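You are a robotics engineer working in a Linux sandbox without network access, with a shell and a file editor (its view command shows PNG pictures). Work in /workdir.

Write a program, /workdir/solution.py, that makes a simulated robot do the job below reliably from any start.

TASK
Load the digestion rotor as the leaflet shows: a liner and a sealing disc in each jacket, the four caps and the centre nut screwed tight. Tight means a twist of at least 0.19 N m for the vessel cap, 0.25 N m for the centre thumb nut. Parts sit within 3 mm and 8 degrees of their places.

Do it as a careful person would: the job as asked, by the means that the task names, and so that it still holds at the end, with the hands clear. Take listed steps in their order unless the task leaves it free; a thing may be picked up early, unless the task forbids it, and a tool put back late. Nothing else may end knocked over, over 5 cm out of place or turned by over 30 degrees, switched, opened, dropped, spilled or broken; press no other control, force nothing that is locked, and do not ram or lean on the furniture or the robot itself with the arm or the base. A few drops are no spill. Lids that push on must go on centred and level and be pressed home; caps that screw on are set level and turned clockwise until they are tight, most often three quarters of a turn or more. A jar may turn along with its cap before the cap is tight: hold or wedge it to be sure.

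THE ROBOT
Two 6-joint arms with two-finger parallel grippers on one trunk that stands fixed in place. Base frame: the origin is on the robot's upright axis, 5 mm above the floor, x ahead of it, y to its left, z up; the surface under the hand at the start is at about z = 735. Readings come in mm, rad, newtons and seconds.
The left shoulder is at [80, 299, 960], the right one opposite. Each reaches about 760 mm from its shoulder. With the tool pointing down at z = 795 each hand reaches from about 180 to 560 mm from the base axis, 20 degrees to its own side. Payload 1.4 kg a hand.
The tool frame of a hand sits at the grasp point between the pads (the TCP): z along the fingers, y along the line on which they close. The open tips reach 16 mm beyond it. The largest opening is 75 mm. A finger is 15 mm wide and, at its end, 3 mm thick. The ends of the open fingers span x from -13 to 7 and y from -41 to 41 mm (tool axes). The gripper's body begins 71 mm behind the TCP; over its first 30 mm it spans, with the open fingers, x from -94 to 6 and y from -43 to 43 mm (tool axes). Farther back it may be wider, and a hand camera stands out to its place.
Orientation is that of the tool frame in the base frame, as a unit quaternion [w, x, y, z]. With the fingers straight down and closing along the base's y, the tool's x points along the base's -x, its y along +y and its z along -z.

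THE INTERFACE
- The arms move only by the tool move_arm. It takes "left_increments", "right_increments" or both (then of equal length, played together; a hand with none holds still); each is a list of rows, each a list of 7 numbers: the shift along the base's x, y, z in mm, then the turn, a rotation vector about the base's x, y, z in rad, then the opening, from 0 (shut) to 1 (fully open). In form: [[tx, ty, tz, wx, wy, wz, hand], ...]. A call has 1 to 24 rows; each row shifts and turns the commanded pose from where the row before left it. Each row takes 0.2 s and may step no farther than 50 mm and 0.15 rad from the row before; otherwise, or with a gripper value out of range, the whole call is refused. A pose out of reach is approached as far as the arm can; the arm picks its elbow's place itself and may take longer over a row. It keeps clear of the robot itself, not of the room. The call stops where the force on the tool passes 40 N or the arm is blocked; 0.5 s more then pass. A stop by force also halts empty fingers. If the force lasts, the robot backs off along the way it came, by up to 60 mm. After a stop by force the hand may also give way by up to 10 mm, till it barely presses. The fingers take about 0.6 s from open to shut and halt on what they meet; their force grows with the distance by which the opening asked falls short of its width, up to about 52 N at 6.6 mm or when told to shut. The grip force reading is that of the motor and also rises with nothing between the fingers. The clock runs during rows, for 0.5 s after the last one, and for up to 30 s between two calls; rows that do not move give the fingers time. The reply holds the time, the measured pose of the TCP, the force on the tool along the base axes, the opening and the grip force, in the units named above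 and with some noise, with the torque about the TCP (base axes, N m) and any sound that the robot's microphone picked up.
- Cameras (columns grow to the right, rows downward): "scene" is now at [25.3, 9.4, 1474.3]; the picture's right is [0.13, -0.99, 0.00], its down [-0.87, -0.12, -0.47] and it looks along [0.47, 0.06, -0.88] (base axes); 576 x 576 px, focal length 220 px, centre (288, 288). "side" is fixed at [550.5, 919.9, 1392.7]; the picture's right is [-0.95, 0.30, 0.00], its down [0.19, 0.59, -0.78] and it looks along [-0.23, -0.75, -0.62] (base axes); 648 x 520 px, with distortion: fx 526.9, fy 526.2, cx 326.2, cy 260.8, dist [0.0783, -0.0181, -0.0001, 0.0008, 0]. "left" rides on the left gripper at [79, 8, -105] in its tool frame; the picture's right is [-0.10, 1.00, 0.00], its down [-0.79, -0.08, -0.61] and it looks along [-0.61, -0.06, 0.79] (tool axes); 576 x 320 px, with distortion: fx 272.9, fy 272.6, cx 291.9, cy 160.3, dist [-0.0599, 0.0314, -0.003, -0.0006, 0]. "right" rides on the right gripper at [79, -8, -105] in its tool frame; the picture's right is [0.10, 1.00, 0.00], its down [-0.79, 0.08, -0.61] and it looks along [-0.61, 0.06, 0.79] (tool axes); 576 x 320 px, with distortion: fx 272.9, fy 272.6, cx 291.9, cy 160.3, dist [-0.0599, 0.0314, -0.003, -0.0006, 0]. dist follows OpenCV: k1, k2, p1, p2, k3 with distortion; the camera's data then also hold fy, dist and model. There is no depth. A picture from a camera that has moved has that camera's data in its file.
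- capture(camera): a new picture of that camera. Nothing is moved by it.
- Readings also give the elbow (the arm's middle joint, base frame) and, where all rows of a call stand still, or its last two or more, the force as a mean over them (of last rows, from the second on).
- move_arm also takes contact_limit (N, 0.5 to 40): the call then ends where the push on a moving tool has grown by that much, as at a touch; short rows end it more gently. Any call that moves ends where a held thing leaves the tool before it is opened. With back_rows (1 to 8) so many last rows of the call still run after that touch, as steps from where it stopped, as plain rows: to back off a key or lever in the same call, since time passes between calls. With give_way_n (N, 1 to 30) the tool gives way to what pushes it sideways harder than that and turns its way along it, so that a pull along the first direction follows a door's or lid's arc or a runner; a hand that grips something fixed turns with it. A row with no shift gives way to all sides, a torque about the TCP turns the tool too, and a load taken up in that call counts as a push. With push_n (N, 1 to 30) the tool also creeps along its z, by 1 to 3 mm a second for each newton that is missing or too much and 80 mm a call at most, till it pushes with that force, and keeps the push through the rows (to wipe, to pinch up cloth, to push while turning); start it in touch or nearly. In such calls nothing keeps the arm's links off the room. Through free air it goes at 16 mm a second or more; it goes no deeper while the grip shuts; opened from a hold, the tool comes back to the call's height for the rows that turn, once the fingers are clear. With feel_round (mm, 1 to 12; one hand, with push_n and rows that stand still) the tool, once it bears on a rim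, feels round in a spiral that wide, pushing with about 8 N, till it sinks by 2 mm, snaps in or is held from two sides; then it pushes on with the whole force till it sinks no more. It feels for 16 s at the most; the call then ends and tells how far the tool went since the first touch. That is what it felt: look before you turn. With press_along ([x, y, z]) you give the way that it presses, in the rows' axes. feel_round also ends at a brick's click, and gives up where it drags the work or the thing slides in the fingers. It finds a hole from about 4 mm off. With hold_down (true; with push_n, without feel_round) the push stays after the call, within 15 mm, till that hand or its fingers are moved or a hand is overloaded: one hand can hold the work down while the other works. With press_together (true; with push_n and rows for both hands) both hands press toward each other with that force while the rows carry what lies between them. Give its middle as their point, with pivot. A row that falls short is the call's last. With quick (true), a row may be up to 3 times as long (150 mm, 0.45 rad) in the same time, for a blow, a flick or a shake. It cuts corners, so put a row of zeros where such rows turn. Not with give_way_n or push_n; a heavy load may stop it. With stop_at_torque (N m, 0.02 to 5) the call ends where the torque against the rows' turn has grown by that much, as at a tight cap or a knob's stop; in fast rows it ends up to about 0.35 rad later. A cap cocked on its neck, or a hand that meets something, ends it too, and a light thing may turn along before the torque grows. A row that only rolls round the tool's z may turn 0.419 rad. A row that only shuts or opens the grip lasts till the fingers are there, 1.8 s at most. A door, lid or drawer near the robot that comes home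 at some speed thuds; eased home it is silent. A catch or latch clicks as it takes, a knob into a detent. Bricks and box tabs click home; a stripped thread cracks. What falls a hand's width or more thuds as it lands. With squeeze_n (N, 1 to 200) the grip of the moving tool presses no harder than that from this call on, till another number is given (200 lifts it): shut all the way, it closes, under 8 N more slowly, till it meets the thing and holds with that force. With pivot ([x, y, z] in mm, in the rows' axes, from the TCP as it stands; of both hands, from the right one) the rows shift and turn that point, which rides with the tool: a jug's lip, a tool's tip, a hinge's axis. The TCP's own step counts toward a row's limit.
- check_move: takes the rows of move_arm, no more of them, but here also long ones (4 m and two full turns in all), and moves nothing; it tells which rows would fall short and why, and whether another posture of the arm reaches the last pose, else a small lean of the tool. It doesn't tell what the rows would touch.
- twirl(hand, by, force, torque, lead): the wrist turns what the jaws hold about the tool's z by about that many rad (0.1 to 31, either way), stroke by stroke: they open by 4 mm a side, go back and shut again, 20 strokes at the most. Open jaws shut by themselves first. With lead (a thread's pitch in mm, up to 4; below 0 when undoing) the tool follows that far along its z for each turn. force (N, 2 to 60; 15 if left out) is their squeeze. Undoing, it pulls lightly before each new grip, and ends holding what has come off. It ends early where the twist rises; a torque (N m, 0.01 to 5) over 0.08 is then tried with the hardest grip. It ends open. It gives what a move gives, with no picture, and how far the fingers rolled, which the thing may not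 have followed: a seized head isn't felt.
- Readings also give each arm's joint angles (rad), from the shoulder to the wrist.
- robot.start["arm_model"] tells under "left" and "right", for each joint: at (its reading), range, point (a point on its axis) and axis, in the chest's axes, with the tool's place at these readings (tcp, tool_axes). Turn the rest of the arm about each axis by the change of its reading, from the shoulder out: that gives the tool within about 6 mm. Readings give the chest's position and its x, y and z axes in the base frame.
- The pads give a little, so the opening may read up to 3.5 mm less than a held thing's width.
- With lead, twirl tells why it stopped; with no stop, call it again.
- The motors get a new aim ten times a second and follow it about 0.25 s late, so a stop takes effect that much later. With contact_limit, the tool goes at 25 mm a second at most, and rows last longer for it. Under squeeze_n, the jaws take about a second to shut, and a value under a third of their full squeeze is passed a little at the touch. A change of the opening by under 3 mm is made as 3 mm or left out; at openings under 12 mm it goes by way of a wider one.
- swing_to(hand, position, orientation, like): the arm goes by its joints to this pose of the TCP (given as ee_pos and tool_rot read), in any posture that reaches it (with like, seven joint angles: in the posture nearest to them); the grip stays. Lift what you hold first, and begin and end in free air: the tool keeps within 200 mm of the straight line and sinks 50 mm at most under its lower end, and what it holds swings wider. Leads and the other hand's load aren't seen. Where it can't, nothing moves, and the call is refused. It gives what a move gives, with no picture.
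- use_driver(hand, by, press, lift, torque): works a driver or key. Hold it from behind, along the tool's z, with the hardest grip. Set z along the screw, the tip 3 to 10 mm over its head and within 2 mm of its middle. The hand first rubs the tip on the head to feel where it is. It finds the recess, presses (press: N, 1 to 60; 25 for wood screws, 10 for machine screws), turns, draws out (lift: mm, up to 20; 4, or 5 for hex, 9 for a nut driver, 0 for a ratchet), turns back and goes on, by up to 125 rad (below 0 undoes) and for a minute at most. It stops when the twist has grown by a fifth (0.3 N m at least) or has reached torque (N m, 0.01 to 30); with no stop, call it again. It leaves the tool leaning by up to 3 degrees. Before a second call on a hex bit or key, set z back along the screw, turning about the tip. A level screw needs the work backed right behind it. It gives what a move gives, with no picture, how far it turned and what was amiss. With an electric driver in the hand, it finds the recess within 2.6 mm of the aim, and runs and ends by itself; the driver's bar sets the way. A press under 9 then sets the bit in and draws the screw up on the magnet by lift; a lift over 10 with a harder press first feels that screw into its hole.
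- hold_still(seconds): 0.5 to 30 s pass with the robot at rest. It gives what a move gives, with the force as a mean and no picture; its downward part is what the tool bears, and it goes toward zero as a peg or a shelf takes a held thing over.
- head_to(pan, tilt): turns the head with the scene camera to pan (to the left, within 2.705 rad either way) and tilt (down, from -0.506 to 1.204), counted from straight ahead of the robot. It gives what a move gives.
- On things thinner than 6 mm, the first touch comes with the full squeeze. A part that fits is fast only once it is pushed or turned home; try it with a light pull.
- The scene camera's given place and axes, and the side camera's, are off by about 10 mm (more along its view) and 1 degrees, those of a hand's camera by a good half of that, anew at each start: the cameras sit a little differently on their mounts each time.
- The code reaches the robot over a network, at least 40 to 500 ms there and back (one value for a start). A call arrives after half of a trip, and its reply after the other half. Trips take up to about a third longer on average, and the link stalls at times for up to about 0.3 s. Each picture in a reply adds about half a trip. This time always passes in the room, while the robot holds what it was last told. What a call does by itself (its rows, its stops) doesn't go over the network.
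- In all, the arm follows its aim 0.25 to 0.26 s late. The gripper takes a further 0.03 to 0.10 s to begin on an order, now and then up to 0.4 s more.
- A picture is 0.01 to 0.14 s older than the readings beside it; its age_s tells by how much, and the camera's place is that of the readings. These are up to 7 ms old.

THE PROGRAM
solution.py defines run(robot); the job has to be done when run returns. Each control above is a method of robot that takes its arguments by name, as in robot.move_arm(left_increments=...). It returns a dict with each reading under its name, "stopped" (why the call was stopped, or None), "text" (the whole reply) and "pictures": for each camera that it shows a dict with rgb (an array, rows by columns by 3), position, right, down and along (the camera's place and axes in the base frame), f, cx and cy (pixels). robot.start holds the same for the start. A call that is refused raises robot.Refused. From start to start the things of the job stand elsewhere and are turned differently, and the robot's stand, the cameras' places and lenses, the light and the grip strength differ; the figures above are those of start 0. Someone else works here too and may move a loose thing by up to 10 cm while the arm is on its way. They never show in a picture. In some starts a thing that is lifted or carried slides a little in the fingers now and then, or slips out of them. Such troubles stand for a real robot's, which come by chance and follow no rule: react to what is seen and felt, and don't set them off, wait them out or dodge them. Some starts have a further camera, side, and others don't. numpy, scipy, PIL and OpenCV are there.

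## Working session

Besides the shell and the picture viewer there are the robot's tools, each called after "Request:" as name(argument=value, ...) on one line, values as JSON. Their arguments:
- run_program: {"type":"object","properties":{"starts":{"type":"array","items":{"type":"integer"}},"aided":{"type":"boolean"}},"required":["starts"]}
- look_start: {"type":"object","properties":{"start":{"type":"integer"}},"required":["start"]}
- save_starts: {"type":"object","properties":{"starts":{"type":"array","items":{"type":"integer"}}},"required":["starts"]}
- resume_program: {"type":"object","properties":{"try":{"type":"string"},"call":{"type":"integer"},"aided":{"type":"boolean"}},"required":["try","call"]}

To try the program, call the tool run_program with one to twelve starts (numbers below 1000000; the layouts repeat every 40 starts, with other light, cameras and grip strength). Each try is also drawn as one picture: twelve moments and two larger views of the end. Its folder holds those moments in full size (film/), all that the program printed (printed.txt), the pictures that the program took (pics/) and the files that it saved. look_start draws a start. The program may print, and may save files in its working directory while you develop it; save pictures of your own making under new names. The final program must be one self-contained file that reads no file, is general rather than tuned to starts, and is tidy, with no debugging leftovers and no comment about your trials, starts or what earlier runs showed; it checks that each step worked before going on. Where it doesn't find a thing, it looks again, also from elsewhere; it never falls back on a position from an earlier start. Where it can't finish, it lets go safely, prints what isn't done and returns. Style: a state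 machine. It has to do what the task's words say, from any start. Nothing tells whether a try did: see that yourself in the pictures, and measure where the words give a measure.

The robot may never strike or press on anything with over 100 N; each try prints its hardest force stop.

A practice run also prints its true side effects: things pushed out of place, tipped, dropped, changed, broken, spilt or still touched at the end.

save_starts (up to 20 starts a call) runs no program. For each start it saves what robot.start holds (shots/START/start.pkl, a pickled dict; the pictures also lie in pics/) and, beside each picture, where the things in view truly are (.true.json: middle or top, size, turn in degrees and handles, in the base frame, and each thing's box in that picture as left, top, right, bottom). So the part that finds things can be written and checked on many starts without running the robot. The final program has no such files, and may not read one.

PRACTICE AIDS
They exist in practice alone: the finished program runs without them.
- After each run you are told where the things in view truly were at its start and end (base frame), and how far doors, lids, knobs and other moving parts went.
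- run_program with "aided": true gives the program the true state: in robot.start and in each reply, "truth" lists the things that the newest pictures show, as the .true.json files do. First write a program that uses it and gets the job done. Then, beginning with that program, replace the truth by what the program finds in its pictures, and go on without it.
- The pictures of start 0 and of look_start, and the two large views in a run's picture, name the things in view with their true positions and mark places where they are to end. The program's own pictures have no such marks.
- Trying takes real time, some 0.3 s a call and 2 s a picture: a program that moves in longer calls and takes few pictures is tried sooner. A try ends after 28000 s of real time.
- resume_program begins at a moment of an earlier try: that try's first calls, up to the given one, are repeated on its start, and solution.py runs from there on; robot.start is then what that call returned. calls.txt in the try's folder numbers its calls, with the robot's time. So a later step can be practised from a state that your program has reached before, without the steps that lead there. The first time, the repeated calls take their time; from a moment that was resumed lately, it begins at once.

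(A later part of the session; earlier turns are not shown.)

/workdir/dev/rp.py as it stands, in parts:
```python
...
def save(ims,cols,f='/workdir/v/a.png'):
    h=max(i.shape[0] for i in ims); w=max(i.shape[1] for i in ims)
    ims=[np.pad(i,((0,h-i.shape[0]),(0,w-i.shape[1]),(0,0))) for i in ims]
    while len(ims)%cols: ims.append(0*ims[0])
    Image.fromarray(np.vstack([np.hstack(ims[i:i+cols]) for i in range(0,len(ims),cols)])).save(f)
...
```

```bash
cd /workdir && sed -n 340,660p src/80_job.py
```

```text
        arm.settle(*pose(middle, 28), GRIP_POINT, 3.5)
        arm.glide((*pose(middle), 6))
        while stops < 2 and sense * (target - self.turned) > 0:
            start, end = middle + sense * (high - middle) * np.array([not stops, -1])
            arm.follow(arc(yaw_now(), start, 0.3), quick=True)
            self.touched_rotor(1 + 4 * stops)
            arm.look()
            arm.settle(*pose(start), GRIP_POINT, 2.5)
            arm.grip(0)
            start = yaw_now()
            brisk = 0 if stops else thread.angle - 1 - self.turned
            slow_from = end if sense < 0 else max(end, start - max(0.08, brisk))
            try:
                arm.follow(arc(start, slow_from, 0.22, -1.5 * sense) + arc(slow_from, end, 0.04, -1.5), free=False,
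                           quick=True, stop_at_torque=thread.torque + (0.05 if sense > 0 else 0.5))
                stops = 0
            except Stopped:
                stops = stops + 1 if abs(start - yaw_now()) < 0.35 or sense > 0 and self.turned > thread.angle + 1 else 1
            self.turned += start - yaw_now()
            part.p = seat.foot - up(thread.length * np.clip(self.turned / thread.angle, 0, 1))
            arm.grip(release_gap(kind))
        arm.rise(30)
        self.touched_rotor(5)
        return stops == 2

    def abandon(self):
        """Note that the plan did not work, and get the hand free for another."""
        self.note_failure()
        if self.arm.held():
            self.plan.part.flats_known = False
            return self.set_down
        self.arm.rise(HOVER)
        return self.choose

    # ---- states

    def survey(self):
        """Find everything from above, then learn each arm's errors by looking at the rotor."""
        world = self.world
        for side in SIDES:
            world.fit_fingers(world.view(side, self.robot.start['pictures'][side]))
        view = self.overview()
        world.find_bench(view)
        world.find_missing(view)
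        world.clutter = Clutter(world, view)
        for spot in grid((420, 560, 280), (0, 180, -180, 360, -360), [world.bench.p[2] + 30]):
            if world.rotor.parent is None:
                self.look_at(spot)
        if world.rotor.parent is None:
            return self.finish
        for side in ('right', 'left'):
            for skew in (0.8, -0.8):
                self.look_at(world.rotor.pose()[0] + up(30), skew, [side])
        return self.search

    def search(self):
        """Look for what is missing from the head, then from the hands till every spot of the bench has been seen."""
        world = self.world
        for _ in range(6):
            dismissed, view = len(world.dismissed), self.overview()
            self.find_in(view)
            if len(world.dismissed) == dismissed:
                break
        spots = 30 * np.unique(np.rint(world.spots / 30), axis=0) + world.bench.p + up(10)
        for thing in world.located():
            spots = spots[norm(spots[:, :2] - thing.centre()[:2]) > thing.kind.radius + 12]
        unlikely = 400.0 * world.plainly_shown(view, spots) + 10 * np.maximum(0, CHEST_PLATE[1][0] - spots[:, 0]) + \
            (norm(spots[:, :2] - self.plan.part.centre()[:2]) if self.plan else spots[:, 0] - spots[:, 1] / 4)
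        spots, skew = spots[np.argsort(unlikely)], SKEWS[self.setbacks[None, 'search'] % 3]
        while len(spots) and world.missing():
            view = self.look_at(spots[0], skew)
            seen = world.plainly_shown(view, spots) | (norm(spots - spots[0]) < 45) if view else np.arange(len(spots)) == 0
            spots = spots[~seen]
            self.find_in(view)
        self.found = len(world.located())
        return self.choose

    def choose(self):
        """Take the leaflet's next step."""
        world = self.world
        self.glance()
        if len(world.located()) < self.found:
            return self.search
        kind = next((kind for kind in LEAFLET_ORDER if self.open_seats(kind)), None)
        plan = self.plan_ahead() if kind is JACKET and not self.seated(JACKET) else NO_PLAN
        plan = plan if plan.cost < math.inf else self.plan_step(kind)
        if plan.cost == math.inf:
            return self.give_up(kind) if kind and self.may_retry(None, 'search', 4) else self.finish
        self.plan = plan
        if plan.dragging is not None:
            return self.drag
        return self.inspect if kind is JACKET and plan.seat and not plan.part.flats_known else self.approach

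    def drag(self):
        """Set the shut fingertips on the part and draw it along the bench."""
        plan, part, (offset, R) = self.plan, self.plan.part, self.plan.dragging
        arm = self.use(plan.side)
        self.setbacks[part, 'drag'] += 1
        arm.gap, step = DRAG_GAP, (plan.spot - top_of(part)) / 5
        arm.reach(top_of(part) + offset + up(25), R)
        part.loosen([2, 2, 0, 0, 0, 0])
        arm.look()
        if part.parent is None or arm.off_by(top_of(part) + offset + up(25), R, GRIP_POINT) > 15:
            return self.choose
        arm.settle(top_of(part) + offset + up(9), R, GRIP_POINT, 2)
        start = top_of(part) + offset - up(max(9, apart(part.p, ARM_BASE[arm.side]) / 40))    # a stretched arm is softer
        arm.glide((start, R, 4), free=False)
        for count in range(1, 6):
            arm.glide((start + count * step, R, 4), free=False)
            part.put(self.world.bench, part.p + step / 2, part.R, [6, 6, .2, .003, .003, .1])
            view = arm.look()
            if part.seen_in is not view or apart(arm.tool.pose()[0], top_of(part) + offset) > 6:
                break
        part.flats_known = False
        arm.rise(HOVER)
        arm.look()
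        return self.choose

    def inspect(self):
        """See how the jacket's foot is turned, and plan the grasp accordingly."""
        jacket = self.plan.part
        for skew in SKEWS:
            if jacket.parent and not jacket.flats_known:
                view = self.look_at(jacket.pose()[0] + up(20), skew, [self.plan.side])
                if view and jacket.seen_in is view:
                    self.world.find_flats(view, jacket)
        if jacket.parent:
            self.plan = self.make_plan([jacket], self.open_seats(JACKET))
        return self.approach if jacket.parent and self.plan.cost < math.inf else self.choose

    def approach(self):
        """Bring the open hand over the part and look at it closely."""
        plan, part = self.plan, self.plan.part
        arm = self.use(plan.side)
        expected, R = grip_place(part), tool_axes(plan.yaw, plan.tilt, plan.bank)
        arm.gap = pick_gap(part.kind)
        arm.reach(expected + up(HOVER) - R @ GRIP_POINT, R)
        part.loosen([2, 2, 0, 0, 0, 0])
        view = arm.look()
        if part.seen_in is view and not part.lying() and self.world.find_ends(view, part):
            return self.choose if self.may_retry(part, 'ends', 8) else self.abandon()
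        if part.seen_in is view and apart(grip_place(part), expected) < 12:
            return self.grasp
        self.note_failure()
        if part.seen_in is not view and self.world.showing(view, part)[1] > 0.4:
            self.dismiss(part)
            self.find_in(view)
        return self.choose

    def grasp(self):
        """Lower the fingers round the part, shut them, check the width between them, and lift."""
        arm, part, kind = self.arm, self.plan.part, self.plan.part.kind
        expected, R = grip_place(part), tool_axes(self.plan.yaw, self.plan.tilt, self.plan.bank)
        arm.glide((expected + up(24) - R @ GRIP_POINT, R, 10), (expected - R @ GRIP_POINT, R, 6))
        view = arm.look()
        part.parent = self.world.bench      # from so low down, something else may hide it
        if arm.off_by(grip_place(part) - R @ GRIP_POINT, R, GRIP_POINT) > 10:
            return self.abandon()
        if kind is JACKET and part.seen_in is view:
            self.world.find_flats(view, part)
        arm.settle(grip_place(part) - R @ GRIP_POINT, R, GRIP_POINT, 1.8)
        arm.grip(0)
        if abs(arm.tool.gap - kind.width) > 4:
            arm.grip(pick_gap(kind))
            return self.abandon()
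        p, axes = part.pose_in(arm.tool)
        held, axes = (p + axes[:, 2] * kind.grip) * [1, 0, 1], swing(axes[:, 2], axes[:, 2] * [1, 0, 1]) @ axes
        part.put(arm.tool, held - axes[:, 2] * kind.grip, axes, [1, .4, 1, .012, .015, .02], GRIP_POINT)
        arm.rise(40)
        self.setbacks[part, 'insert'] = self.setbacks[part, 'align'] = 0
        return self.carry if self.plan.seat else self.set_down

    def set_down(self):
        """Put the held part on a free spot, to take it again in a better way."""
        arm, part, (spot, R) = self.arm, self.arm.held(), self.plan_leaving()
        self.plan = self.plan._replace(seat=None)
        self.setbacks[part, 'set down'] += 1
        arm.reach(*self.leaving_pose(spot + up(30), R))
        arm.look()
        arm.glide((*self.leaving_pose(spot + up(8), R), 10), (*self.leaving_pose(spot - up(2), R), 3), free=False)
        middle, (foot, axes) = part.centre() * [1, 1, 0], resting_pose(part.kind, part.pose()[1])
        arm.grip(pick_gap(part.kind))
        part.put(self.world.bench, middle + foot, axes, [3, 3, .2, .003, .003, .1])
        self.setbacks[part, 'laid'] += not part.upright()
        arm.rise(HOVER)
        view = arm.look()
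        if not part.parent or part.seen_in is not view and not part.upright():
            self.lose(part)
        return self.choose

    def carry(self):
        arm, seat, kind = self.arm, self.plan.seat, self.plan.part.kind
        rise = kind.entry - kind.seat + 22
        yaw = self.best_holding_yaw(self.place_of(seat), self.around(kind, seat.base), rise)
        if yaw is None:
            return self.set_down
        self.plan = self.plan._replace(yaw=yaw)
        if kind is SHIELD:
            self.look_past(*self.over_seat(rise))
        arm.reach(*self.over_seat(rise))
        return self.align

    def align(self):
        """Look at the held part and its seat together, and bring the one just over the other."""
        arm, part = self.arm, self.plan.part
        height = part.kind.entry - part.kind.seat + 5
        for count in range(4):
            view = arm.look()
            if not self.world.find_held(view, part):
                return self.abandon()
            if part.kind is JACKET and not part.flats_known:
                self.world.find_flats(view, part)
            if arm.off_by(*self.over_seat(self.height_over_seat()), np.array([-50, 0, -100])) > 20:
                return self.carry if self.may_retry(part, 'align', 8) else self.abandon()
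            if count and arm.off_by(*self.over_seat(height), part.p) < 1.3:
                break
            arm.settle(*self.over_seat(height), part.p, 1.3)
        return self.insert

    def insert(self):
        """Lower the part into its seat; if it does not go in, aim again. A jacket is twisted till its flats match."""
        arm, part = self.arm, self.plan.part
        entry, keyed = part.kind.entry - part.kind.seat, part.kind is JACKET
        home, tries = min(0.6 * entry, 7), 3 * part.flats_known if keyed else 30 if part.kind is SHIELD else 6
        arm.glide((*self.over_seat(max(-4, entry - 11)), 2.5), free=False)
        if keyed or entry > 8 and self.height_over_seat() < entry - 4.5:
            arm.glide((*self.over_seat(-3), 6), free=False)
        for twist in (0.05, 0.05, 0.05, -0.2, -0.05, -0.05, 0.15):
            if keyed and self.height_over_seat() > home:
                part.R = part.R @ rz(twist)
                arm.glide((*self.over_seat(-3), 6), free=False)
        self.touched_rotor()
        if self.height_over_seat() < home:
            if part.kind is SHIELD:
                self.world.rotor.p = part.pose()[0] * [1, 1, 0]
                self.touched_rotor(10)
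            return self.release
        arm.rise(entry + 9 - self.height_over_seat(), 6)
        return self.align if self.may_retry(part, 'insert', tries) else self.abandon()

    def release(self):
        arm, part = self.arm, self.plan.part
        arm.grip(part.kind.width + 3.5)
        arm.grip(release_gap(part.kind))
        part.put(self.world.bench, *part.pose_in(self.world.bench), [2, 2, 2, .05, .05, .05])
        arm.rise(30)
        return self.check

    def check(self):
        """See that the part sits in its seat; a cap or the nut may stand a little proud until its thread catches."""
        threaded = self.plan.part.kind.name in THREADS
        allowed, self.turned = 3.4 if threaded else 2.4, 0.0
        misfit = self.misfit(self.plan.seat.foot, allowed)
        if misfit is None or misfit >= allowed:
            return self.take_back(lost=misfit is None)
        return self.screw if threaded else self.choose

    def screw(self):
        """Turn a cap or the nut until it is tight, and see that it has gone down its thread."""
        thread = THREADS[self.plan.part.kind.name]
        stopped = self.turn(thread.angle + 20)
        allowed = 5.0 if self.turned > thread.angle - 2 else 2.4
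        misfit = self.misfit(self.plan.seat.foot - up(thread.length), allowed)
        if misfit is None:
            return self.take_back(lost=True)
        if not stopped or misfit >= allowed:
            return self.unscrew
        self.tight.add(self.plan.part)
        return self.choose

    def unscrew(self):
        """Undo a cap or nut that has jammed or not caught, to set it on afresh."""
        self.turned = min(self.turned, THREADS[self.plan.part.kind.name].angle)
        return self.finish if self.turn(-3) else self.take_back()

    def recover(self):
        """After a move has ended early, back away and find out how things stand."""
        arm, plan, part = self.arm, self.plan, self.arm.held()
        self.touched_rotor(5)
        if part and not arm.empty():
            arm.rise(40)
            return self.carry if plan.seat and self.may_retry(part, 'align', 8) else self.abandon()
        if part:
            self.lose(part)
        arm.grip(min(FULL_GAP, max(arm.gap, release_gap(plan.part.kind) if plan else 0)))
        if part and plan.seat and apart(part.p, self.place_of(plan.seat)) < 8:
            arm.rise(15)
            return self.check
        arm.rise(40)
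        if plan and plan.part in self.slack():
            return self.screw
        if plan and not part:
            self.note_failure()
        return self.choose

    def finish(self):
        """Put down what is held and take the hands away."""
        if self.arm.held():
            self.set_down()
        for arm in self.arms.values():
            arm.park()
        return self.report

    def report(self):
        undone = ['%d x %s not in place' % (kind.count - len(self.seated(kind)), kind.name)
                  for kind in LEAFLET_ORDER if len(self.seated(kind)) < kind.count]
        undone += ['a %s not tight' % part.kind.name for part in self.slack()]
        print('Not done: ' + ', '.join(undone) if undone else 'The rotor is loaded; the caps and the nut are tight.')


def run(robot):
    Job(robot).run()
```

```bash
cd /workdir && cat src/70_arm.py; cat dev/lg.sh; dev/lg.sh 046_start137 470 515 | cut -c1-220 | head -120
```

```text
# ---------------------------------------------------------------- moving

class Stopped(Exception):
    """A move ended early."""


def friction(q):
    """How far each joint comes to rest behind its aim."""
    return ([3.5, 5.5, 4.7, 5.8, 4.6, 3.3] + abs(gravity_load(q)) * [0, .85, .6, .3, .5, 0]) * 1e-3


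class Arm:
    """Moves one arm along joint angles, aiming ahead of each joint by what its friction holds back."""
    BIAS_DOUBT = np.diag(np.square([2, 2, 2, .012, .012, .012]))

    def __init__(self, robot, world, side, arms):
        self.robot, self.world, self.side, self.arms, self.tool = robot, world, side, arms, world.tools[side]
        self.given_mount = world.cameras[side].mean()
        self.rest = np.array([0.9 if side == 'left' else -0.9, -0.1, 1.6, 1.3, 0.0, 0.0])
        self.gap = FULL_GAP
        self.restart(robot.start)

    def restart(self, reply):
        """At the start and after any stop, the robot aims both arms at about where they are."""
        self.aim = self.command = read_angles(self.side, reply)
        self.sent = forward(self.command)
        self.bias, self.bias_doubt = np.r_[up(2), 0, 0, 0], self.BIAS_DOUBT    # a shift and turn added to each pose sent

    def held(self):
        return next((part for part in self.world.parts if part.parent is self.tool), None)

    def empty(self):
        return self.tool.gap < 15

    def read(self, q):
        self.tool.move(q, np.tanh((self.command - q) / 0.002))

    def send(self, commands, gap=None, **options):
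        """Aim the motors at joint angles, a row each or more where a step is long; then move the fingers."""
        pace, commands = 3 if options.get('quick') else 1, list(np.clip(commands, JOINT_LOW, JOINT_HIGH))
        steps = [(q, self.gap) for a, b in zip([self.command] + commands, commands)
                 for q in between(a, b, 40 * pace, 0.125 * pace)]
        steps += [] if gap is None else [(commands[-1], gap)]
        for first in range(0, len(steps), 24):
            rows = []
            for self.command, self.gap in steps[first:first + 24]:
                (p0, R0), (p, R) = self.sent, forward(self.command)
                self.sent = p, R = p + self.bias[:3], R @ rotm(self.bias[3:])
                rows.append([round(float(value), 6) for value in (*(p - p0), *rotv(R @ R0.T), self.gap / FULL_GAP)])
            reply = self.robot.move_arm(**{self.side + '_increments': rows}, **options)
            stopped = reply['stopped'] or 'out of reach' in reply['text'] and 'a row fell short'
            for arm in self.arms.values() if stopped else []:
                arm.restart(reply)
            self.tool.gap = reply[self.side + '_finger_gap']
            self.read(read_angles(self.side, reply))
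            twisted = reply[self.side + '_wrist_torque'][2] > options.get('stop_at_torque', math.inf) + 0.08
            slipped = self.gap == 0 and self.empty()
            if stopped or twisted or slipped:
                self.aim = self.tool.q
                self.tool.barred += [] if options or slipped else [commands[-1]]
                raise Stopped(stopped or ('the twist is high' if twisted else 'there is nothing between the fingers'))

    def follow(self, path, free=True, **options):
        """Go through the joint angles. In free air, learn from where the tool comes to rest."""
        path = np.array(path)
        self.aim = path[-1]
        path = np.where(abs(path - self.tool.q).max(0) < 0.002, self.tool.q, path)
        commands, heading, last = [], np.zeros(6), self.tool.q
        for q in path:
            moved = abs(q - last) > 0.0015
            heading, last = np.where(moved, np.sign(q - last), heading), np.where(moved, q, last)
            commands.append(q + friction(q) * heading)
        speed = abs(np.diff([self.tool.q, *path], axis=0)[-2:]).max()
        self.send(commands, **options)
        if free:
            self.learn_bias(math.hypot(0.0025, 0.06 * speed))

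    def learn_bias(self, scatter):
        """Each joint comes to rest within about the scatter; what is left over is the bias."""
        (p, R), (at, axes), joints = forward(self.aim), forward(self.tool.q), jacobian(self.tool.q)
        if norm(p - at) > 25:
            raise Stopped('the arm is held back')
        joints[3:] = axes.T @ joints[3:]
        gain = self.bias_doubt @ np.linalg.inv(self.bias_doubt + scatter ** 2 * joints @ joints.T + 0.1 * self.BIAS_DOUBT)
        limit = np.array([4, 4, 4, .012, .012, .012])
        self.bias = np.clip(self.bias + np.clip(gain @ np.r_[p - at, rotv(axes.T @ R)], -limit, limit), -3 * limit, 3 * limit)
        self.bias_doubt = self.bias_doubt - gain @ self.bias_doubt + 0.02 * self.BIAS_DOUBT

    def travel(self, goal):
        """Go to joint angles through free air."""
        held = self.held()
        shape = hand_points(max(self.gap, self.tool.gap))[::2]
        shape = np.vstack([shape, carried_points(held)]) if held else shape
        path = [self.tool.q]
        for corner in route(self.tool, goal, shape, Obstacles(self.world)):
            path += between(path[-1], corner, 34, 0.11)
        self.follow(path[1:-1] + [(path[-2] + 3 * goal) / 4, goal])

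    def reach(self, p, R):
        goal = self.tool.solve(p, R)
        if joint_margin(goal) <= 0:
            raise Stopped('the pose is out of reach')
        self.travel(goal)

    def glide(self, *legs, free=True):
        """Go along straight lines; each leg is a place, its axes and the length of a row."""
        path, (p0, R0) = [], self.tool.pose_at(self.aim)
        for p, R, step in legs:
            turn = rotv(R @ R0.T)
            count = max(1, math.ceil(max(norm(p - p0), 150 * norm(turn)) / step))
            path += [self.tool.solve(p0 + (p - p0) * k / count, rotm(turn * k / count) @ R0) for k in range(1, count + 1)]
            p0, R0 = p, R
        path = [q for q in path if joint_margin(q) > 0]
        if path:
            self.follow(self.allow_for_play(path), free)

    def allow_for_play(self, path):
        """The readings at which the joints, coming from where they are, are truly on the path."""
        slack = self.tool.errors[2]
        ahead = np.array(path) - self.tool.q - slack * self.tool.play
        return path - slack * np.where(abs(ahead) > 0.002, np.sign(ahead), self.tool.play)

    def rise(self, height, step=12.0):
        p, R = self.tool.pose()
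        self.aim = self.tool.q + self.tool.errors[2] * self.tool.play
        self.glide((p + up(min(height, 10)), R, 5), (p + up(height), R, step))

    def off_by(self, p, R, point):
        """How far a point of the tool frame is from where this pose would put it; height counts for less."""
        at, axes = self.tool.pose()
        return norm((at + axes @ point - p - R @ point) * [1, 1, 0.7])

    def settle(self, p, R, point, tolerance):
        for allowed in tolerance * np.array([1, 1, 1.4, 1.8]):
            if self.off_by(p, R, point) > allowed:
                self.glide((p, R, 5))

    def grip(self, gap):
        """Move the fingers, with the motors aimed where the joints are."""
        self.send([self.tool.q], gap)

    def park(self):
        if abs(self.tool.q - self.rest).max() > 0.1:
            self.travel(self.rest)

    def look(self):
        picture = self.robot.capture(camera=self.side)['pictures'][self.side]
        eye, axes = picture_pose(picture)
        R = axes @ self.given_mount[1].T
        q = inverse(eye - R @ self.given_mount[0] - ARM_BASE[self.side], R)
        if q is not None and abs(q - self.tool.q).max() < 0.05:
            self.read(q)
        return self.world.observe(self.side, picture)


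#!/bin/bash
# lg.sh run from to [grep -v pattern]
awk -v a=$2 -v b=$3 '{ if (match($0,/#[0-9]+/)) n=substr($0,RSTART+1,RLENGTH-1)+0; if (n>=a && n<=b) print }' /workdir/runs/$1/out.txt | grep -Ev "${4:-^$}" | tr -s ' ' | sed -e 's/\[ /[/g; s/ cpu[0-9.]*//; s/ bench [0-9.]*//' | cut -c1-${W:-190}
 #470 look left rotor [407.3 146.6] 1.709 r92 s99 j94 j91 c99 c100 c100
 found missing ['sealing disc']
 #471 move l n24 t834 p [310.4 477.3 1048.2] e [80.9 -36.4 -10.6] [-286 125 -78 -36 36 127] F [6 4 4] Tz 0.01 gap 75.1
 #472 move l n6 t836 p [230.2 514.9 1058.4] e [0.6 1.2 -0.3] [0 1 0 -5 0 -5] F [3 2 2] Tz 0.06 gap 75.1
 #473 move r n24 t842 p [390.2 6.9 978.3] e [169.7 -155.3 46.1] [-480 -208 174 -4 -64 -196] F [3 3 1] Tz -0.02 gap 75.1
 #474 move r n8 t844 p [220.6 161.4 931.3] e [0.1 -0.8 -0.8] [-2 -5 12 -8 1 -9] F [-5 -11 -3] Tz -0.04 gap 75.1
 #475 look right rotor [407.3 146.6] 1.709
 found sealing disc[170. 268. -0.] s0.88 lean0 missing []
 #476 move r n3 t845 p [257.8 126.3 947.6] e [0.1 -0.8 -1.2] [0 1 2 2 -3 3] F [1 1 0] Tz -0.12 gap 75.1
 #477 look right rotor [407.3 146.6] 1.709 d78
 found missing []
== #477 t845 w819 choose
 #478 look scene rotor [407.3 146.6] 1.709 c98 c100
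== #478 t845 w829 approach sealing disc 17 [169.6 268.9 746. ] left cost 29.2 tilt -0.60 yaw 0.00 
 #479 move r n24 t859 p [308. -469.9 1049.8] e [78.5 43.8 -8.9] [280 105 -64 -28 75 150] F [2 0 0] Tz 0.05 gap 75.1
 #480 move r n5 t861 p [229.8 -513. 1059.8] e [0.1 0.7 1.1] [0 -3 -1 2 5 9] F [2 -6 5] Tz 0.11 gap 75.1
 #481 move l n15 t865 p [179.2 268.2 803. ] e [-1.3 -1.6 1.9] [-5 -5 1 8 -4 12] F [0 0 3] Tz -0.01 gap 52.0
 #482 look left rotor [407.3 146.6] 1.709 n74
== #482 t865 w842 choose
 #483 look scene rotor [406.9 146.7] 1.710 r89 s97 j95 j88 j75 j93 c99 c99 c100 c100
== #483 t865 w851 approach sealing disc 17 [169.6 268.9 745.9] left cost 34.2 tilt -0.60 yaw 0.00 
 #484 move l n2 t874 p [178.8 270.8 801.5] e [-1. -0.4 0.6] [2 2 -1 5 -3 6] F [2 -1 1] Tz 0.08 gap 52.0
 #485 look left rotor [406.9 146.7] 1.710 n77
== #485 t874 w858 choose
 #486 look scene rotor [406.8 146.7] 1.710 r89 s98 j96 j89 j80 j93 c100 c99 c100 c99
== #486 t874 w866 approach sealing disc 17 [169.6 268.9 745.9] left cost 40.2 tilt -0.60 yaw 0.00 
 #487 move l n2 t884 p [179.2 270.8 801.7] e [-0.8 -0.5 1. ] [-1 0 -1 6 -4 -4] F [1 -1 -2] Tz 0.04 gap 52.0
 #488 look left rotor [406.8 146.7] 1.710 n82
== #488 t884 w873 choose
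 #489 look scene rotor [406.7 146.7] 1.711 r90 s98 j94 j88 j80 j93 c99 c99 c100 c100
== #489 t884 w884 approach sealing disc 17 [169.6 268.9 745.9] left cost 46.2 tilt -0.60 yaw 0.00 
 #490 move l n2 t894 p [179.2 271. 801.5] e [-0.8 -0.3 0.8] [1 0 0 5 -4 -2] F [0 0 1] Tz 0.01 gap 52.0
 #491 look left rotor [406.7 146.7] 1.711 n80
== #491 t894 w891 choose
 #492 look scene rotor [406.7 146.7] 1.711 r89 s97 j96 j90 j81 j91 c99 c100 c100 c99
== #492 t894 w900 drag sealing disc 17 [169.6 268.9 745.9] left cost 49.5 tilt -0.70 yaw 1.74 [229.6 268.9 763.9]
 #493 move l n17 t904 p [179.3 268.9 801.9] e [4. -2.5 6.4] [-53 109 -110 -90 -200 -1578] F [1 0 -2] Tz -0.01 gap 2.9
 | left hand out of reach, approached as far as the arm can: row 2 (row 2: the arm would meet the robot's body; short by 2.0 mm and 0.105 rad)
A move did not go through: a row fell short
== #493 t904 w906 recover sealing disc 17 [169.6 268.9 745.9] left cost 49.5 tilt -0.70 yaw 1.74 [229.6 268.9 763.9]
 #494 move l n2 t905 p [180. 269.1 803.2] e [0.7 0.1 1.2] [-2 -9 1 2 2 0] F [2 0 -2] Tz 0.0 gap 41.8
 #495 move l n5 t907 p [178.1 269. 846.2] e [-2.6 0.2 3.1] [-4 -18 8 9 4 8] F [0 0 -3] Tz -0.04 gap 41.8
== #495 t907 w908 choose
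 #496 look scene rotor [406.7 146.8] 1.711 r90 s98 j92 j92 j83 j93 c100 c99 c100 c100
== #496 t907 w921 drag sealing disc 17 [169.6 268.9 745.9] left cost 54.2 tilt -0.65 yaw 1.43 [225. 291.8 763.9]
 #497 move l n14 t918 p [178.1 269.2 845.9] e [4.2 -5.4 51.3] [-306 -80 -162 184 -33 -1106] F [1 0 -2] Tz -0.01 gap 3.8
 | left hand out of reach, approached as far as the arm can: row 1 (row 1: the arm would meet the robot's body; short by 8.0 mm and 0.087 rad)
A move did not go through: a row fell short
== #497 t918 w927 recover sealing disc 17 [169.6 268.9 745.9] left cost 54.2 tilt -0.65 yaw 1.43 [225. 291.8 763.9]
 #498 move l n2 t919 p [177.6 269.9 846.7] e [-0.4 0.8 0.8] [4 0 -1 5 1 0] F [1 -1 -3] Tz -0.02 gap 41.8
 #499 move l n6 t921 p [178.8 269.9 888.1] e [0.6 0.3 1.5] [4 -7 -2 4 -1 0] F [1 0 -3] Tz -0.03 gap 41.8
== #499 t921 w929 choose
 #500 look scene rotor [406.7 146.7] 1.709 r90 s97 j92 j94 j85 j92 c100 c99 c100 c100
== #500 t921 w942 approach sealing disc 17 [169.6 268.9 745.9] left cost 58.2 tilt -0.60 yaw 0.00 
 #501 move l n7 t933 p [182.2 272.2 804.2] e [2.1 1.3 3.4] [5 -5 -12 20 7 6] F [0 -1 3] Tz 0.01 gap 51.7
 #502 look left rotor [406.7 146.7] 1.709 n80
== #502 t933 w950 choose
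 #503 look scene rotor [406.7 146.7] 1.710 r88 s98 j91 j89 j80 j91 c99 c99 c100 c100
== #503 t933 w962 drag sealing disc 17 [169.6 268.9 745.9] left cost 60.5 tilt -0.55 yaw -1.57 [229.6 268.9 763.9]
 #504 move l n16 t946 p [179.6 273.7 806.3] e [-3. 9.5 11.1] [144 211 -175 68 184 1324] F [3 0 -2] Tz 0.02 gap 2.2
 | left hand out of reach, approached as far as the arm can: row 2 (row 2: the arm would meet the robot's body; short by 2.0 mm and 0.087 rad)
A move did not go through: a row fell short
== #504 t946 w970 recover sealing disc 17 [169.6 268.9 745.9] left cost 60.5 tilt -0.55 yaw -1.57 [229.6 268.9 763.9]
 #505 move l n2 t947 p [180.7 274. 807.3] e [1.1 0.4 1.1] [2 -9 0 1 1 -2] F [2 0 -2] Tz 0.04 gap 41.2
 #506 move l n5 t948 p [182.6 272.7 849.3] e [1.2 -0.9 1.9] [-4 -24 5 -3 -1 1] F [4 1 -4] Tz -0.01 gap 41.2
== #506 t948 w972 choose
 #507 look scene rotor [406.8 146.8] 1.711 r90 s98 j93 j89 j82 j94 c100 c99 c100 c100
== #507 t948 w984 approach sealing disc 17 [169.6 268.9 745.9] left cost 67.2 tilt -0.60 yaw 0.00 
 #508 move l n3 t960 p [181.9 272. 823.1] e [1.7 1.2 22.3] [-2 -94 -8 82 -3 -51] F [0 0 2] Tz -0.06 gap 51.1
 | left hand out of reach, approached as far as the arm can: row 2 (row 2: the arm would meet the robot's body; short by 12.0 mm and 0.035 rad)
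A move did not go through: a row fell short
== #508 t960 w991 recover sealing disc 17 [169.6 268.9 745.9] left cost 67.2 tilt -0.60 yaw 0.00 
 #509 move l n2 t961 p [181.9 271.9 823.3] e [-0. -0.2 0.2] [-2 0 0 1 0 0] F [1 0 0] Tz -0.07 gap 51.1
 #510 move l n5 t963 p [180.8 270.3 861.9] e [-1.6 -1.1 -1.3] [-6 4 5 -5 0 12] F [2 0 -3] Tz -0.05 gap 51.1
== #510 t963 w993 choose
 #511 look scene rotor [406.8 146.8] 1.711 r88 s99 j93 j92 j81 j93 c100 c99 c100 c99
== #511 t963 w1005 drag sealing disc 17 [169.6 268.9 745.9] left cost 67.7 tilt -0.70 yaw -1.18 [225. 291.8 763.9]
 #512 move l n13 t975 p [180.9 271.5 861.3] e [-1.7 3.3 70.6] [72 -198 -77 201 196 1142] F [-2 -1 -1] Tz -0.01 gap 2.3
 | left hand out of reach, approached as far as the arm can: row 1 (row 1: the arm would meet the robot's body; short by 8.0 mm and 0.07 rad)
A move did not go through: a row fell short
== #512 t975 w1012 recover sealing disc 17 [169.6 268.9 745.9] left cost 67.7 tilt -0.70 yaw -1.18 [225. 291.8 763.9]
 #513 move l n2 t976 p [180.6 270.6 861.4] e [-0.2 -0.9 0.1] [-5 0 -1 1 -1 5] F [-1 1 -1] Tz -0.02 gap 41.2
 #514 move l n6 t978 p [182.5 269.4 901.6] e [1.4 -0.9 0.2] [-4 4 -6 1 -1 1] F [0 1 -3] Tz -0.01 gap 41.2
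== #514 t978 w1015 choose
 #515 look scene rotor [406.7 146.8] 1.711 r90 s99 j89 j92 j86 j93 c99 c99 c100 c99
== #515 t978 w1016 search sealing disc 17 [169.6 268.9 -0. ] left cost 67.7 tilt -0.70 yaw -1.18 [225. 291.8 763.9]
```

```bash
cd /workdir && ls runs/046_start137 | head -20; ls runs/046_start137 | wc -l; cat dev/rp.py; cat dev/f5.py; ls runs/046_start137/v048*
```

```text
calls.txt
clutter.npy
film
film.png
moves.pkl
out.txt
pics
printed.txt
snaps.pkl
solution.py
v0003.jpg
v0006.jpg
v0008.jpg
v0012.jpg
v0014.jpg
v0016.jpg
v0018.jpg
v0020.jpg
v0022.jpg
v0024.jpg
247
import os; os.environ['OMP_NUM_THREADS']='1'; os.environ['OPENBLAS_NUM_THREADS']='1'
import hooked as S, pickle, io, sys, glob
from hooked import *
from PIL import Image
class _Dropper: pass
_Dropper.__module__="hooked"; S._Dropper=_Dropper
def one(run,n): return next(snaps(run,'o',None,'o%04d.pkl'%n))
def snaps(run, kind='o', only=None, file=None):
    folder=glob.glob(('/workdir/dev/ds/' if file else '/workdir/runs/')+run)[0]
    cache={}
    class U(pickle.Unpickler):
        def persistent_load(s,k):
            if k=='robot': return None
            if k=='view': return 'old view'
            if k=='spots': return None
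            if k=='clutter':
                c=Clutter.__new__(Clutter); c.field=np.load(folder+'/clutter.npy',mmap_mode='r'); return c
            if k.startswith('kind:'): return next(x for x in LEAFLET_ORDER+(ROTOR,) if x.name==k[5:])
            return getattr(S,k[6:])
    with open(folder+'/'+(file or 'snaps.pkl'),'rb') as f:
        while True:
            try: n,b=pickle.load(f)
            except EOFError: return
            if n[0] in kind and (only is None or int(n[1:]) in only):
                j,e=U(io.BytesIO(b)).load()
                if j.world.clutter: j.world.clutter.bench=j.world.bench
                W=j.world
                if W.spots is None:
                    if 'sp' not in cache and W.bench_edges: sp=workspace(2.7); cache['sp']=sp[W.from_edge(sp)>-50]
                    W.spots=cache.get('sp',None) if W.bench_edges else workspace(2.7)
                yield int(n[1:]),j,e
def save(ims,cols,f='/workdir/v/a.png'):
    h=max(i.shape[0] for i in ims); w=max(i.shape[1] for i in ims)
    ims=[np.pad(i,((0,h-i.shape[0]),(0,w-i.shape[1]),(0,0))) for i in ims]
    while len(ims)%cols: ims.append(0*ims[0])
    Image.fromarray(np.vstack([np.hstack(ims[i:i+cols]) for i in range(0,len(ims),cols)])).save(f)
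def crop(W,v,t,sc=5,size=(90,150),gamma=.7):
    im=overlay(S,W,v,sc); c=v.project(t.centre())
    if v.camera.parent is not W.head: c=np.array([v.width,v.height])-1-c
    im=np.pad(im,((500,500),(500,500),(0,0))); x,y=(c*sc).astype(int)+500
    return (255*(im[y-size[1]*sc//2:y+size[1]*sc//2,x-size[0]*sc//2:x+size[0]*sc//2]/255)**gamma).astype(np.uint8)
def raw(W,v,c,sc=2,size=(130,150),gamma=.7):
    im=np.clip(v.rgb,0,255).astype(np.uint8); c=v.project(c)
    if v.camera.parent is not W.head: im=im[::-1,::-1]; c=np.array([v.width,v.height])-1-c
    im=np.pad(im,((500,500),(500,500),(0,0))); x,y=np.clip(c,-300,800).astype(int)+500
    im=cv2.resize(im[y-size[1]//2:y+size[1]//2,x-size[0]//2:x+size[0]//2],None,fx=sc,fy=sc,interpolation=cv2.INTER_CUBIC)
    return (255*(im/255)**gamma).astype(np.uint8)
def label(im,t):
    im=np.ascontiguousarray(im); cv2.putText(im,t,(3,12),0,.45,(255,255,0),1,cv2.LINE_AA); return im
from rp import *
np.set_printoptions(precision=0,suppress=True)
for run,ns in (('043_start165',[873,875,877,881,901,903,905,907,909,915,918,923,1143,1145,1147]),('043_start169',range(912,1012))):
    for n,j,(name,pic,a,k,tr) in snaps(run,'o',ns):
        W=j.world
        for t in W.parts:
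            if t.kind is NUT: t.parent=None
        W.dismissed=[]
        v=W.observe(name,pic); W.find_missing(v)
        print(run,n,name,[(t.centre(),round(np.degrees(lean(t.R))),round(t.support,2),t.certain) for t in W.parts if t.kind is NUT and t.parent])
runs/046_start137/v0482.jpg
runs/046_start137/v0483.jpg
runs/046_start137/v0485.jpg
runs/046_start137/v0486.jpg
runs/046_start137/v0488.jpg
runs/046_start137/v0489.jpg
```

```bash
cd /workdir && cat src/10_geometry.py
```

```text
"""Load a digestion rotor: jackets, liners, sealing discs, caps, shield and centre nut.

Lengths are in mm and angles in rad. One Kalman filter holds the places of all things together
with the errors of both arms and all cameras; it is fed with the outlines seen in each picture.
A state machine (class Job) surveys the bench, then fetches, seats and checks one part at a time.
"""
import itertools
import math
from collections import Counter, namedtuple

import cv2
import numpy as np
from scipy import ndimage
from scipy.spatial.distance import cdist
from scipy.spatial.transform import Rotation

PI = math.pi
EYE = np.eye(3)
SIDES = ('left', 'right')


# ---------------------------------------------------------------- geometry

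def rotm(vector):
    return cv2.Rodrigues(np.asarray(vector, float))[0]


def rotv(matrix):
    return Rotation.from_matrix(matrix).as_rotvec()


def rx(angle):
    c, s = math.cos(angle), math.sin(angle)
    return np.array([[1, 0, 0], [0, c, -s], [0, s, c]])


def ry(angle):
    c, s = math.cos(angle), math.sin(angle)
    return np.array([[c, 0, s], [0, 1, 0], [-s, 0, c]])


def rz(angle):
    c, s = math.cos(angle), math.sin(angle)
    return np.array([[c, -s, 0], [s, c, 0], [0, 0, 1]])


def up(height):
    return np.array([0.0, 0.0, height])


def norm(vector):
    return np.sqrt(np.sum(np.square(vector), axis=-1))


def unit(vector):
    return vector / (norm(vector)[..., None] + 1e-12)


def apart(a, b):
    """Level distance between two points."""
    return math.hypot(a[0] - b[0], a[1] - b[1])


def bearing(vector):
    return math.atan2(vector[1], vector[0])


def wrap(angle, period=2 * PI):
    return (angle + period / 2) % period - period / 2


def lean(R):
    """Angle between a frame's z axis and the vertical."""
    return math.acos(max(-1.0, min(1.0, R[2, 2])))


def swing(a, b):
    """The least rotation that turns one direction into another."""
    axis = np.cross(a, b)
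    return rotm(unit(axis) * math.atan2(norm(axis), a @ b))


def circle(radius, z, count):
    angles = np.arange(count) * 2 * PI / count
    return np.c_[radius * np.cos(angles), radius * np.sin(angles), np.full(count, float(z))]


def grid(*axes):
    return np.stack(np.meshgrid(*axes, indexing='ij'), -1).reshape(-1, len(axes)).astype(float)


def box_points(low, high, step):
    points = grid(*[np.linspace(a, b, math.ceil((b - a) / step) + 1) for a, b in zip(low, high)])
    return points[((points == low) | (points == high)).any(1)]


# ---------------------------------------------------------------- the robot's build

DOWN = np.diag([-1.0, 1.0, -1.0])
ARM_BASE = {'left': np.array([60.0, 300.0, 960.0]), 'right': np.array([60.0, -300.0, 960.0])}
UPPER_ARM, FOREARM, FOREARM_BEND, WRIST_LINK = 264.0, math.hypot(245, 60), math.atan2(60, 245), 74.0
WRIST_TO_TCP = np.array([44.0, 0.0, 166.3])
JOINT_LOW = np.array([-2.58, -1.535, 0.40, -1.535, -1.535, -2.059])
JOINT_HIGH = np.array([2.58, 2.059, 3.054, 1.535, 1.535, 2.059])
FULL_GAP = 75.0
GRIP_POINT = np.array([1.5, 0.0, 10.5])
BODY_COLUMNS = ((0, 0, 60, 1500), (65, 300, 66, 1010), (65, -300, 66, 1010))     # x, y, radius and top
CHEST_PLATE = (np.array([-150.0, -445.0, 795.0]), np.array([163.0, 445.0, 860.0]))


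def tool_axes(yaw, tilt, bank=0.0):
    """Fingers down and closing across the yaw, pointing forward by the tilt and to the left by the bank."""
    return rz(yaw) @ rx(bank) @ ry(-tilt) @ DOWN


def tool_yaw(R):
    return math.atan2(-R[0, 1], R[1, 1])


def link_ends(q):
    """Shoulder, elbow and the two wrist joints, from the arm's base."""
    swing, shoulder, elbow, wrist = q[:4]
    c, s, r, h = math.cos(swing), math.sin(swing), 20.0, 0.0
    points = [(r * c, r * s, h)]
    for length, angle in ((UPPER_ARM, shoulder), (FOREARM, shoulder + elbow - FOREARM_BEND),
                          (WRIST_LINK, shoulder + elbow + wrist)):
        r, h = r + length * math.sin(angle), h + length * math.cos(angle)
        points.append((r * c, r * s, h))
    return np.array(points)


def forward(q):
    """Pose of the TCP from the arm's base."""
    R = rz(q[0]) @ ry(q[1] + q[2] + q[3] - PI) @ rx(q[4]) @ rz(q[5]) @ DOWN
    return link_ends(q)[3] + R @ WRIST_TO_TCP, R


def inverse(p, R):
    """Joint angles for a pose of the TCP from the arm's base, or None beyond the reach."""
    wrist = p - R @ WRIST_TO_TCP
    swing = bearing(wrist)
    M = rz(-swing) @ R @ DOWN
    pitch = math.atan2(M[0, 2], M[2, 2])
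    r = math.hypot(wrist[0], wrist[1]) - 20 + WRIST_LINK * math.sin(pitch)
    h = wrist[2] + WRIST_LINK * math.cos(pitch)
    cosine = (r * r + h * h - UPPER_ARM ** 2 - FOREARM ** 2) / (2 * UPPER_ARM * FOREARM)
    if abs(cosine) > 1:
        return None
    bend = math.acos(cosine)
    shoulder = math.atan2(r, h) - math.atan2(FOREARM * math.sin(bend), UPPER_ARM + FOREARM * cosine)
    elbow = bend + FOREARM_BEND
    return np.array([swing, shoulder, elbow, pitch + PI - shoulder - elbow,
                     -math.asin(max(-1.0, min(1.0, M[1, 2]))), math.atan2(M[1, 0], M[1, 1])])


def jacobian(q):
    """Shift and turn of the TCP for a turn of each joint."""
    p, R = forward(q)
    columns = []
    for step in 1e-5 * np.eye(6):
        p1, R1 = forward(q + step)
        turn = R1 @ R.T
        columns.append(np.r_[p1 - p, turn[2, 1], turn[0, 2], turn[1, 0]] / 1e-5)
    return np.array(columns).T


def joint_margin(q):
    return -1.0 if q is None else float(min((q - JOINT_LOW).min(), (JOINT_HIGH - q).min()))


def gravity_load(q):
    """Each joint's load from the arm's weight, scaled by how far that joint gives."""
    pitch = q[1] + q[2] + q[3] - PI
    wrist = -(99 + 60 * math.cos(q[4])) * math.sin(pitch)
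    elbow = wrist + 2.4 * FOREARM * math.sin(q[1] + q[2] - FOREARM_BEND)
    shoulder = elbow + 3.6 * UPPER_ARM * math.sin(q[1])
    return np.array([0, shoulder, elbow, 4 * wrist, -240 * math.sin(q[4]) * math.cos(pitch), 0]) * 9.81e-3


def finger_points():
    points = []
    for z in np.r_[np.linspace(16, -55, 14), -62, -70]:
        rise = min(1.0, (16 - z) / 71)
        front, thick = -4 - 90 * rise, 3 + 22 * rise
        for x in np.linspace(front, 7, int((7 - front) / 6) + 2):
            points += [(x, 2 * rise, z), (x, thick, z)]
        for y in np.arange(2 * rise + 5, thick - 1, 5):
            points += [(front, y, z), (7, y, z)]
    return np.array(points)


FINGER = finger_points()
GRIPPER_BODY = np.vstack([box_points((-94, -43, -85), (6, 43, -66), 9),
                          box_points((-88, -30, -200), (-14, 30, -85), 15),
                          box_points((-14, -12, -116), (75, 12, -107), 12),
                          box_points((72, -22, -132), (103, 22, -100), 12),
                          box_points((-80, -95, -200), (-8, 95, -136), 24)])
WRIST_MOTOR = box_points((35, -30, -30), (100, 30, 45), 16)
FINGER_BACK = np.array([(7, 0, 17), (7, 3, 17), (7, 7, -12), (7, 24, -52), (7, 24, -75), (7, 0, -75)], float)
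FINGER_INSIDE = np.array([(7, 0, 17), (-6, 0, 17), (-19, 0, 0), (-45, 0, -36), (-90, 0, -60), (7, 0, -75)], float)
FINGER_OUTLINES = (((7, 2.3, 12), (7, 6.6, -12), 1), ((7, 7.4, -14), (7, 21.4, -48), 1),
                   ((-8.2, 0, 12), (-18, 0, 0), -1), ((-20.8, 0, -4), (-33.5, 0, -24), -1))


def hand_points(gap):
    """Points on the surface of the gripper, in the tool frame."""
    finger = FINGER + [0, gap / 2, 0]
    return np.vstack([finger, finger * [1, -1, 1], GRIPPER_BODY])


def with_wrist(shape, q):
    """Points in the tool frame, and those on the motor that stands out from the wrist."""
    return np.vstack([shape, WRIST_MOTOR @ (rx(q[4]) @ rz(q[5]) @ DOWN) - WRIST_TO_TCP])
```

```bash
cd /workdir && python -c "
from PIL import Image
ims=[Image.open('runs/046_start137/v%04d.jpg'%n) for n in (475,477,482,478)]
print([i.size for i in ims])
W=Image.new('RGB',(1600,1000))
x=0
for k,i in enumerate(ims):
    i.thumbnail((800,560 if k==3 else 450)); W.paste(i,((k%2)*800,(k//2)*445))
W.save('v/a.png')"
```

```text
[(864, 480), (864, 480), (864, 480), (864, 864)]
```

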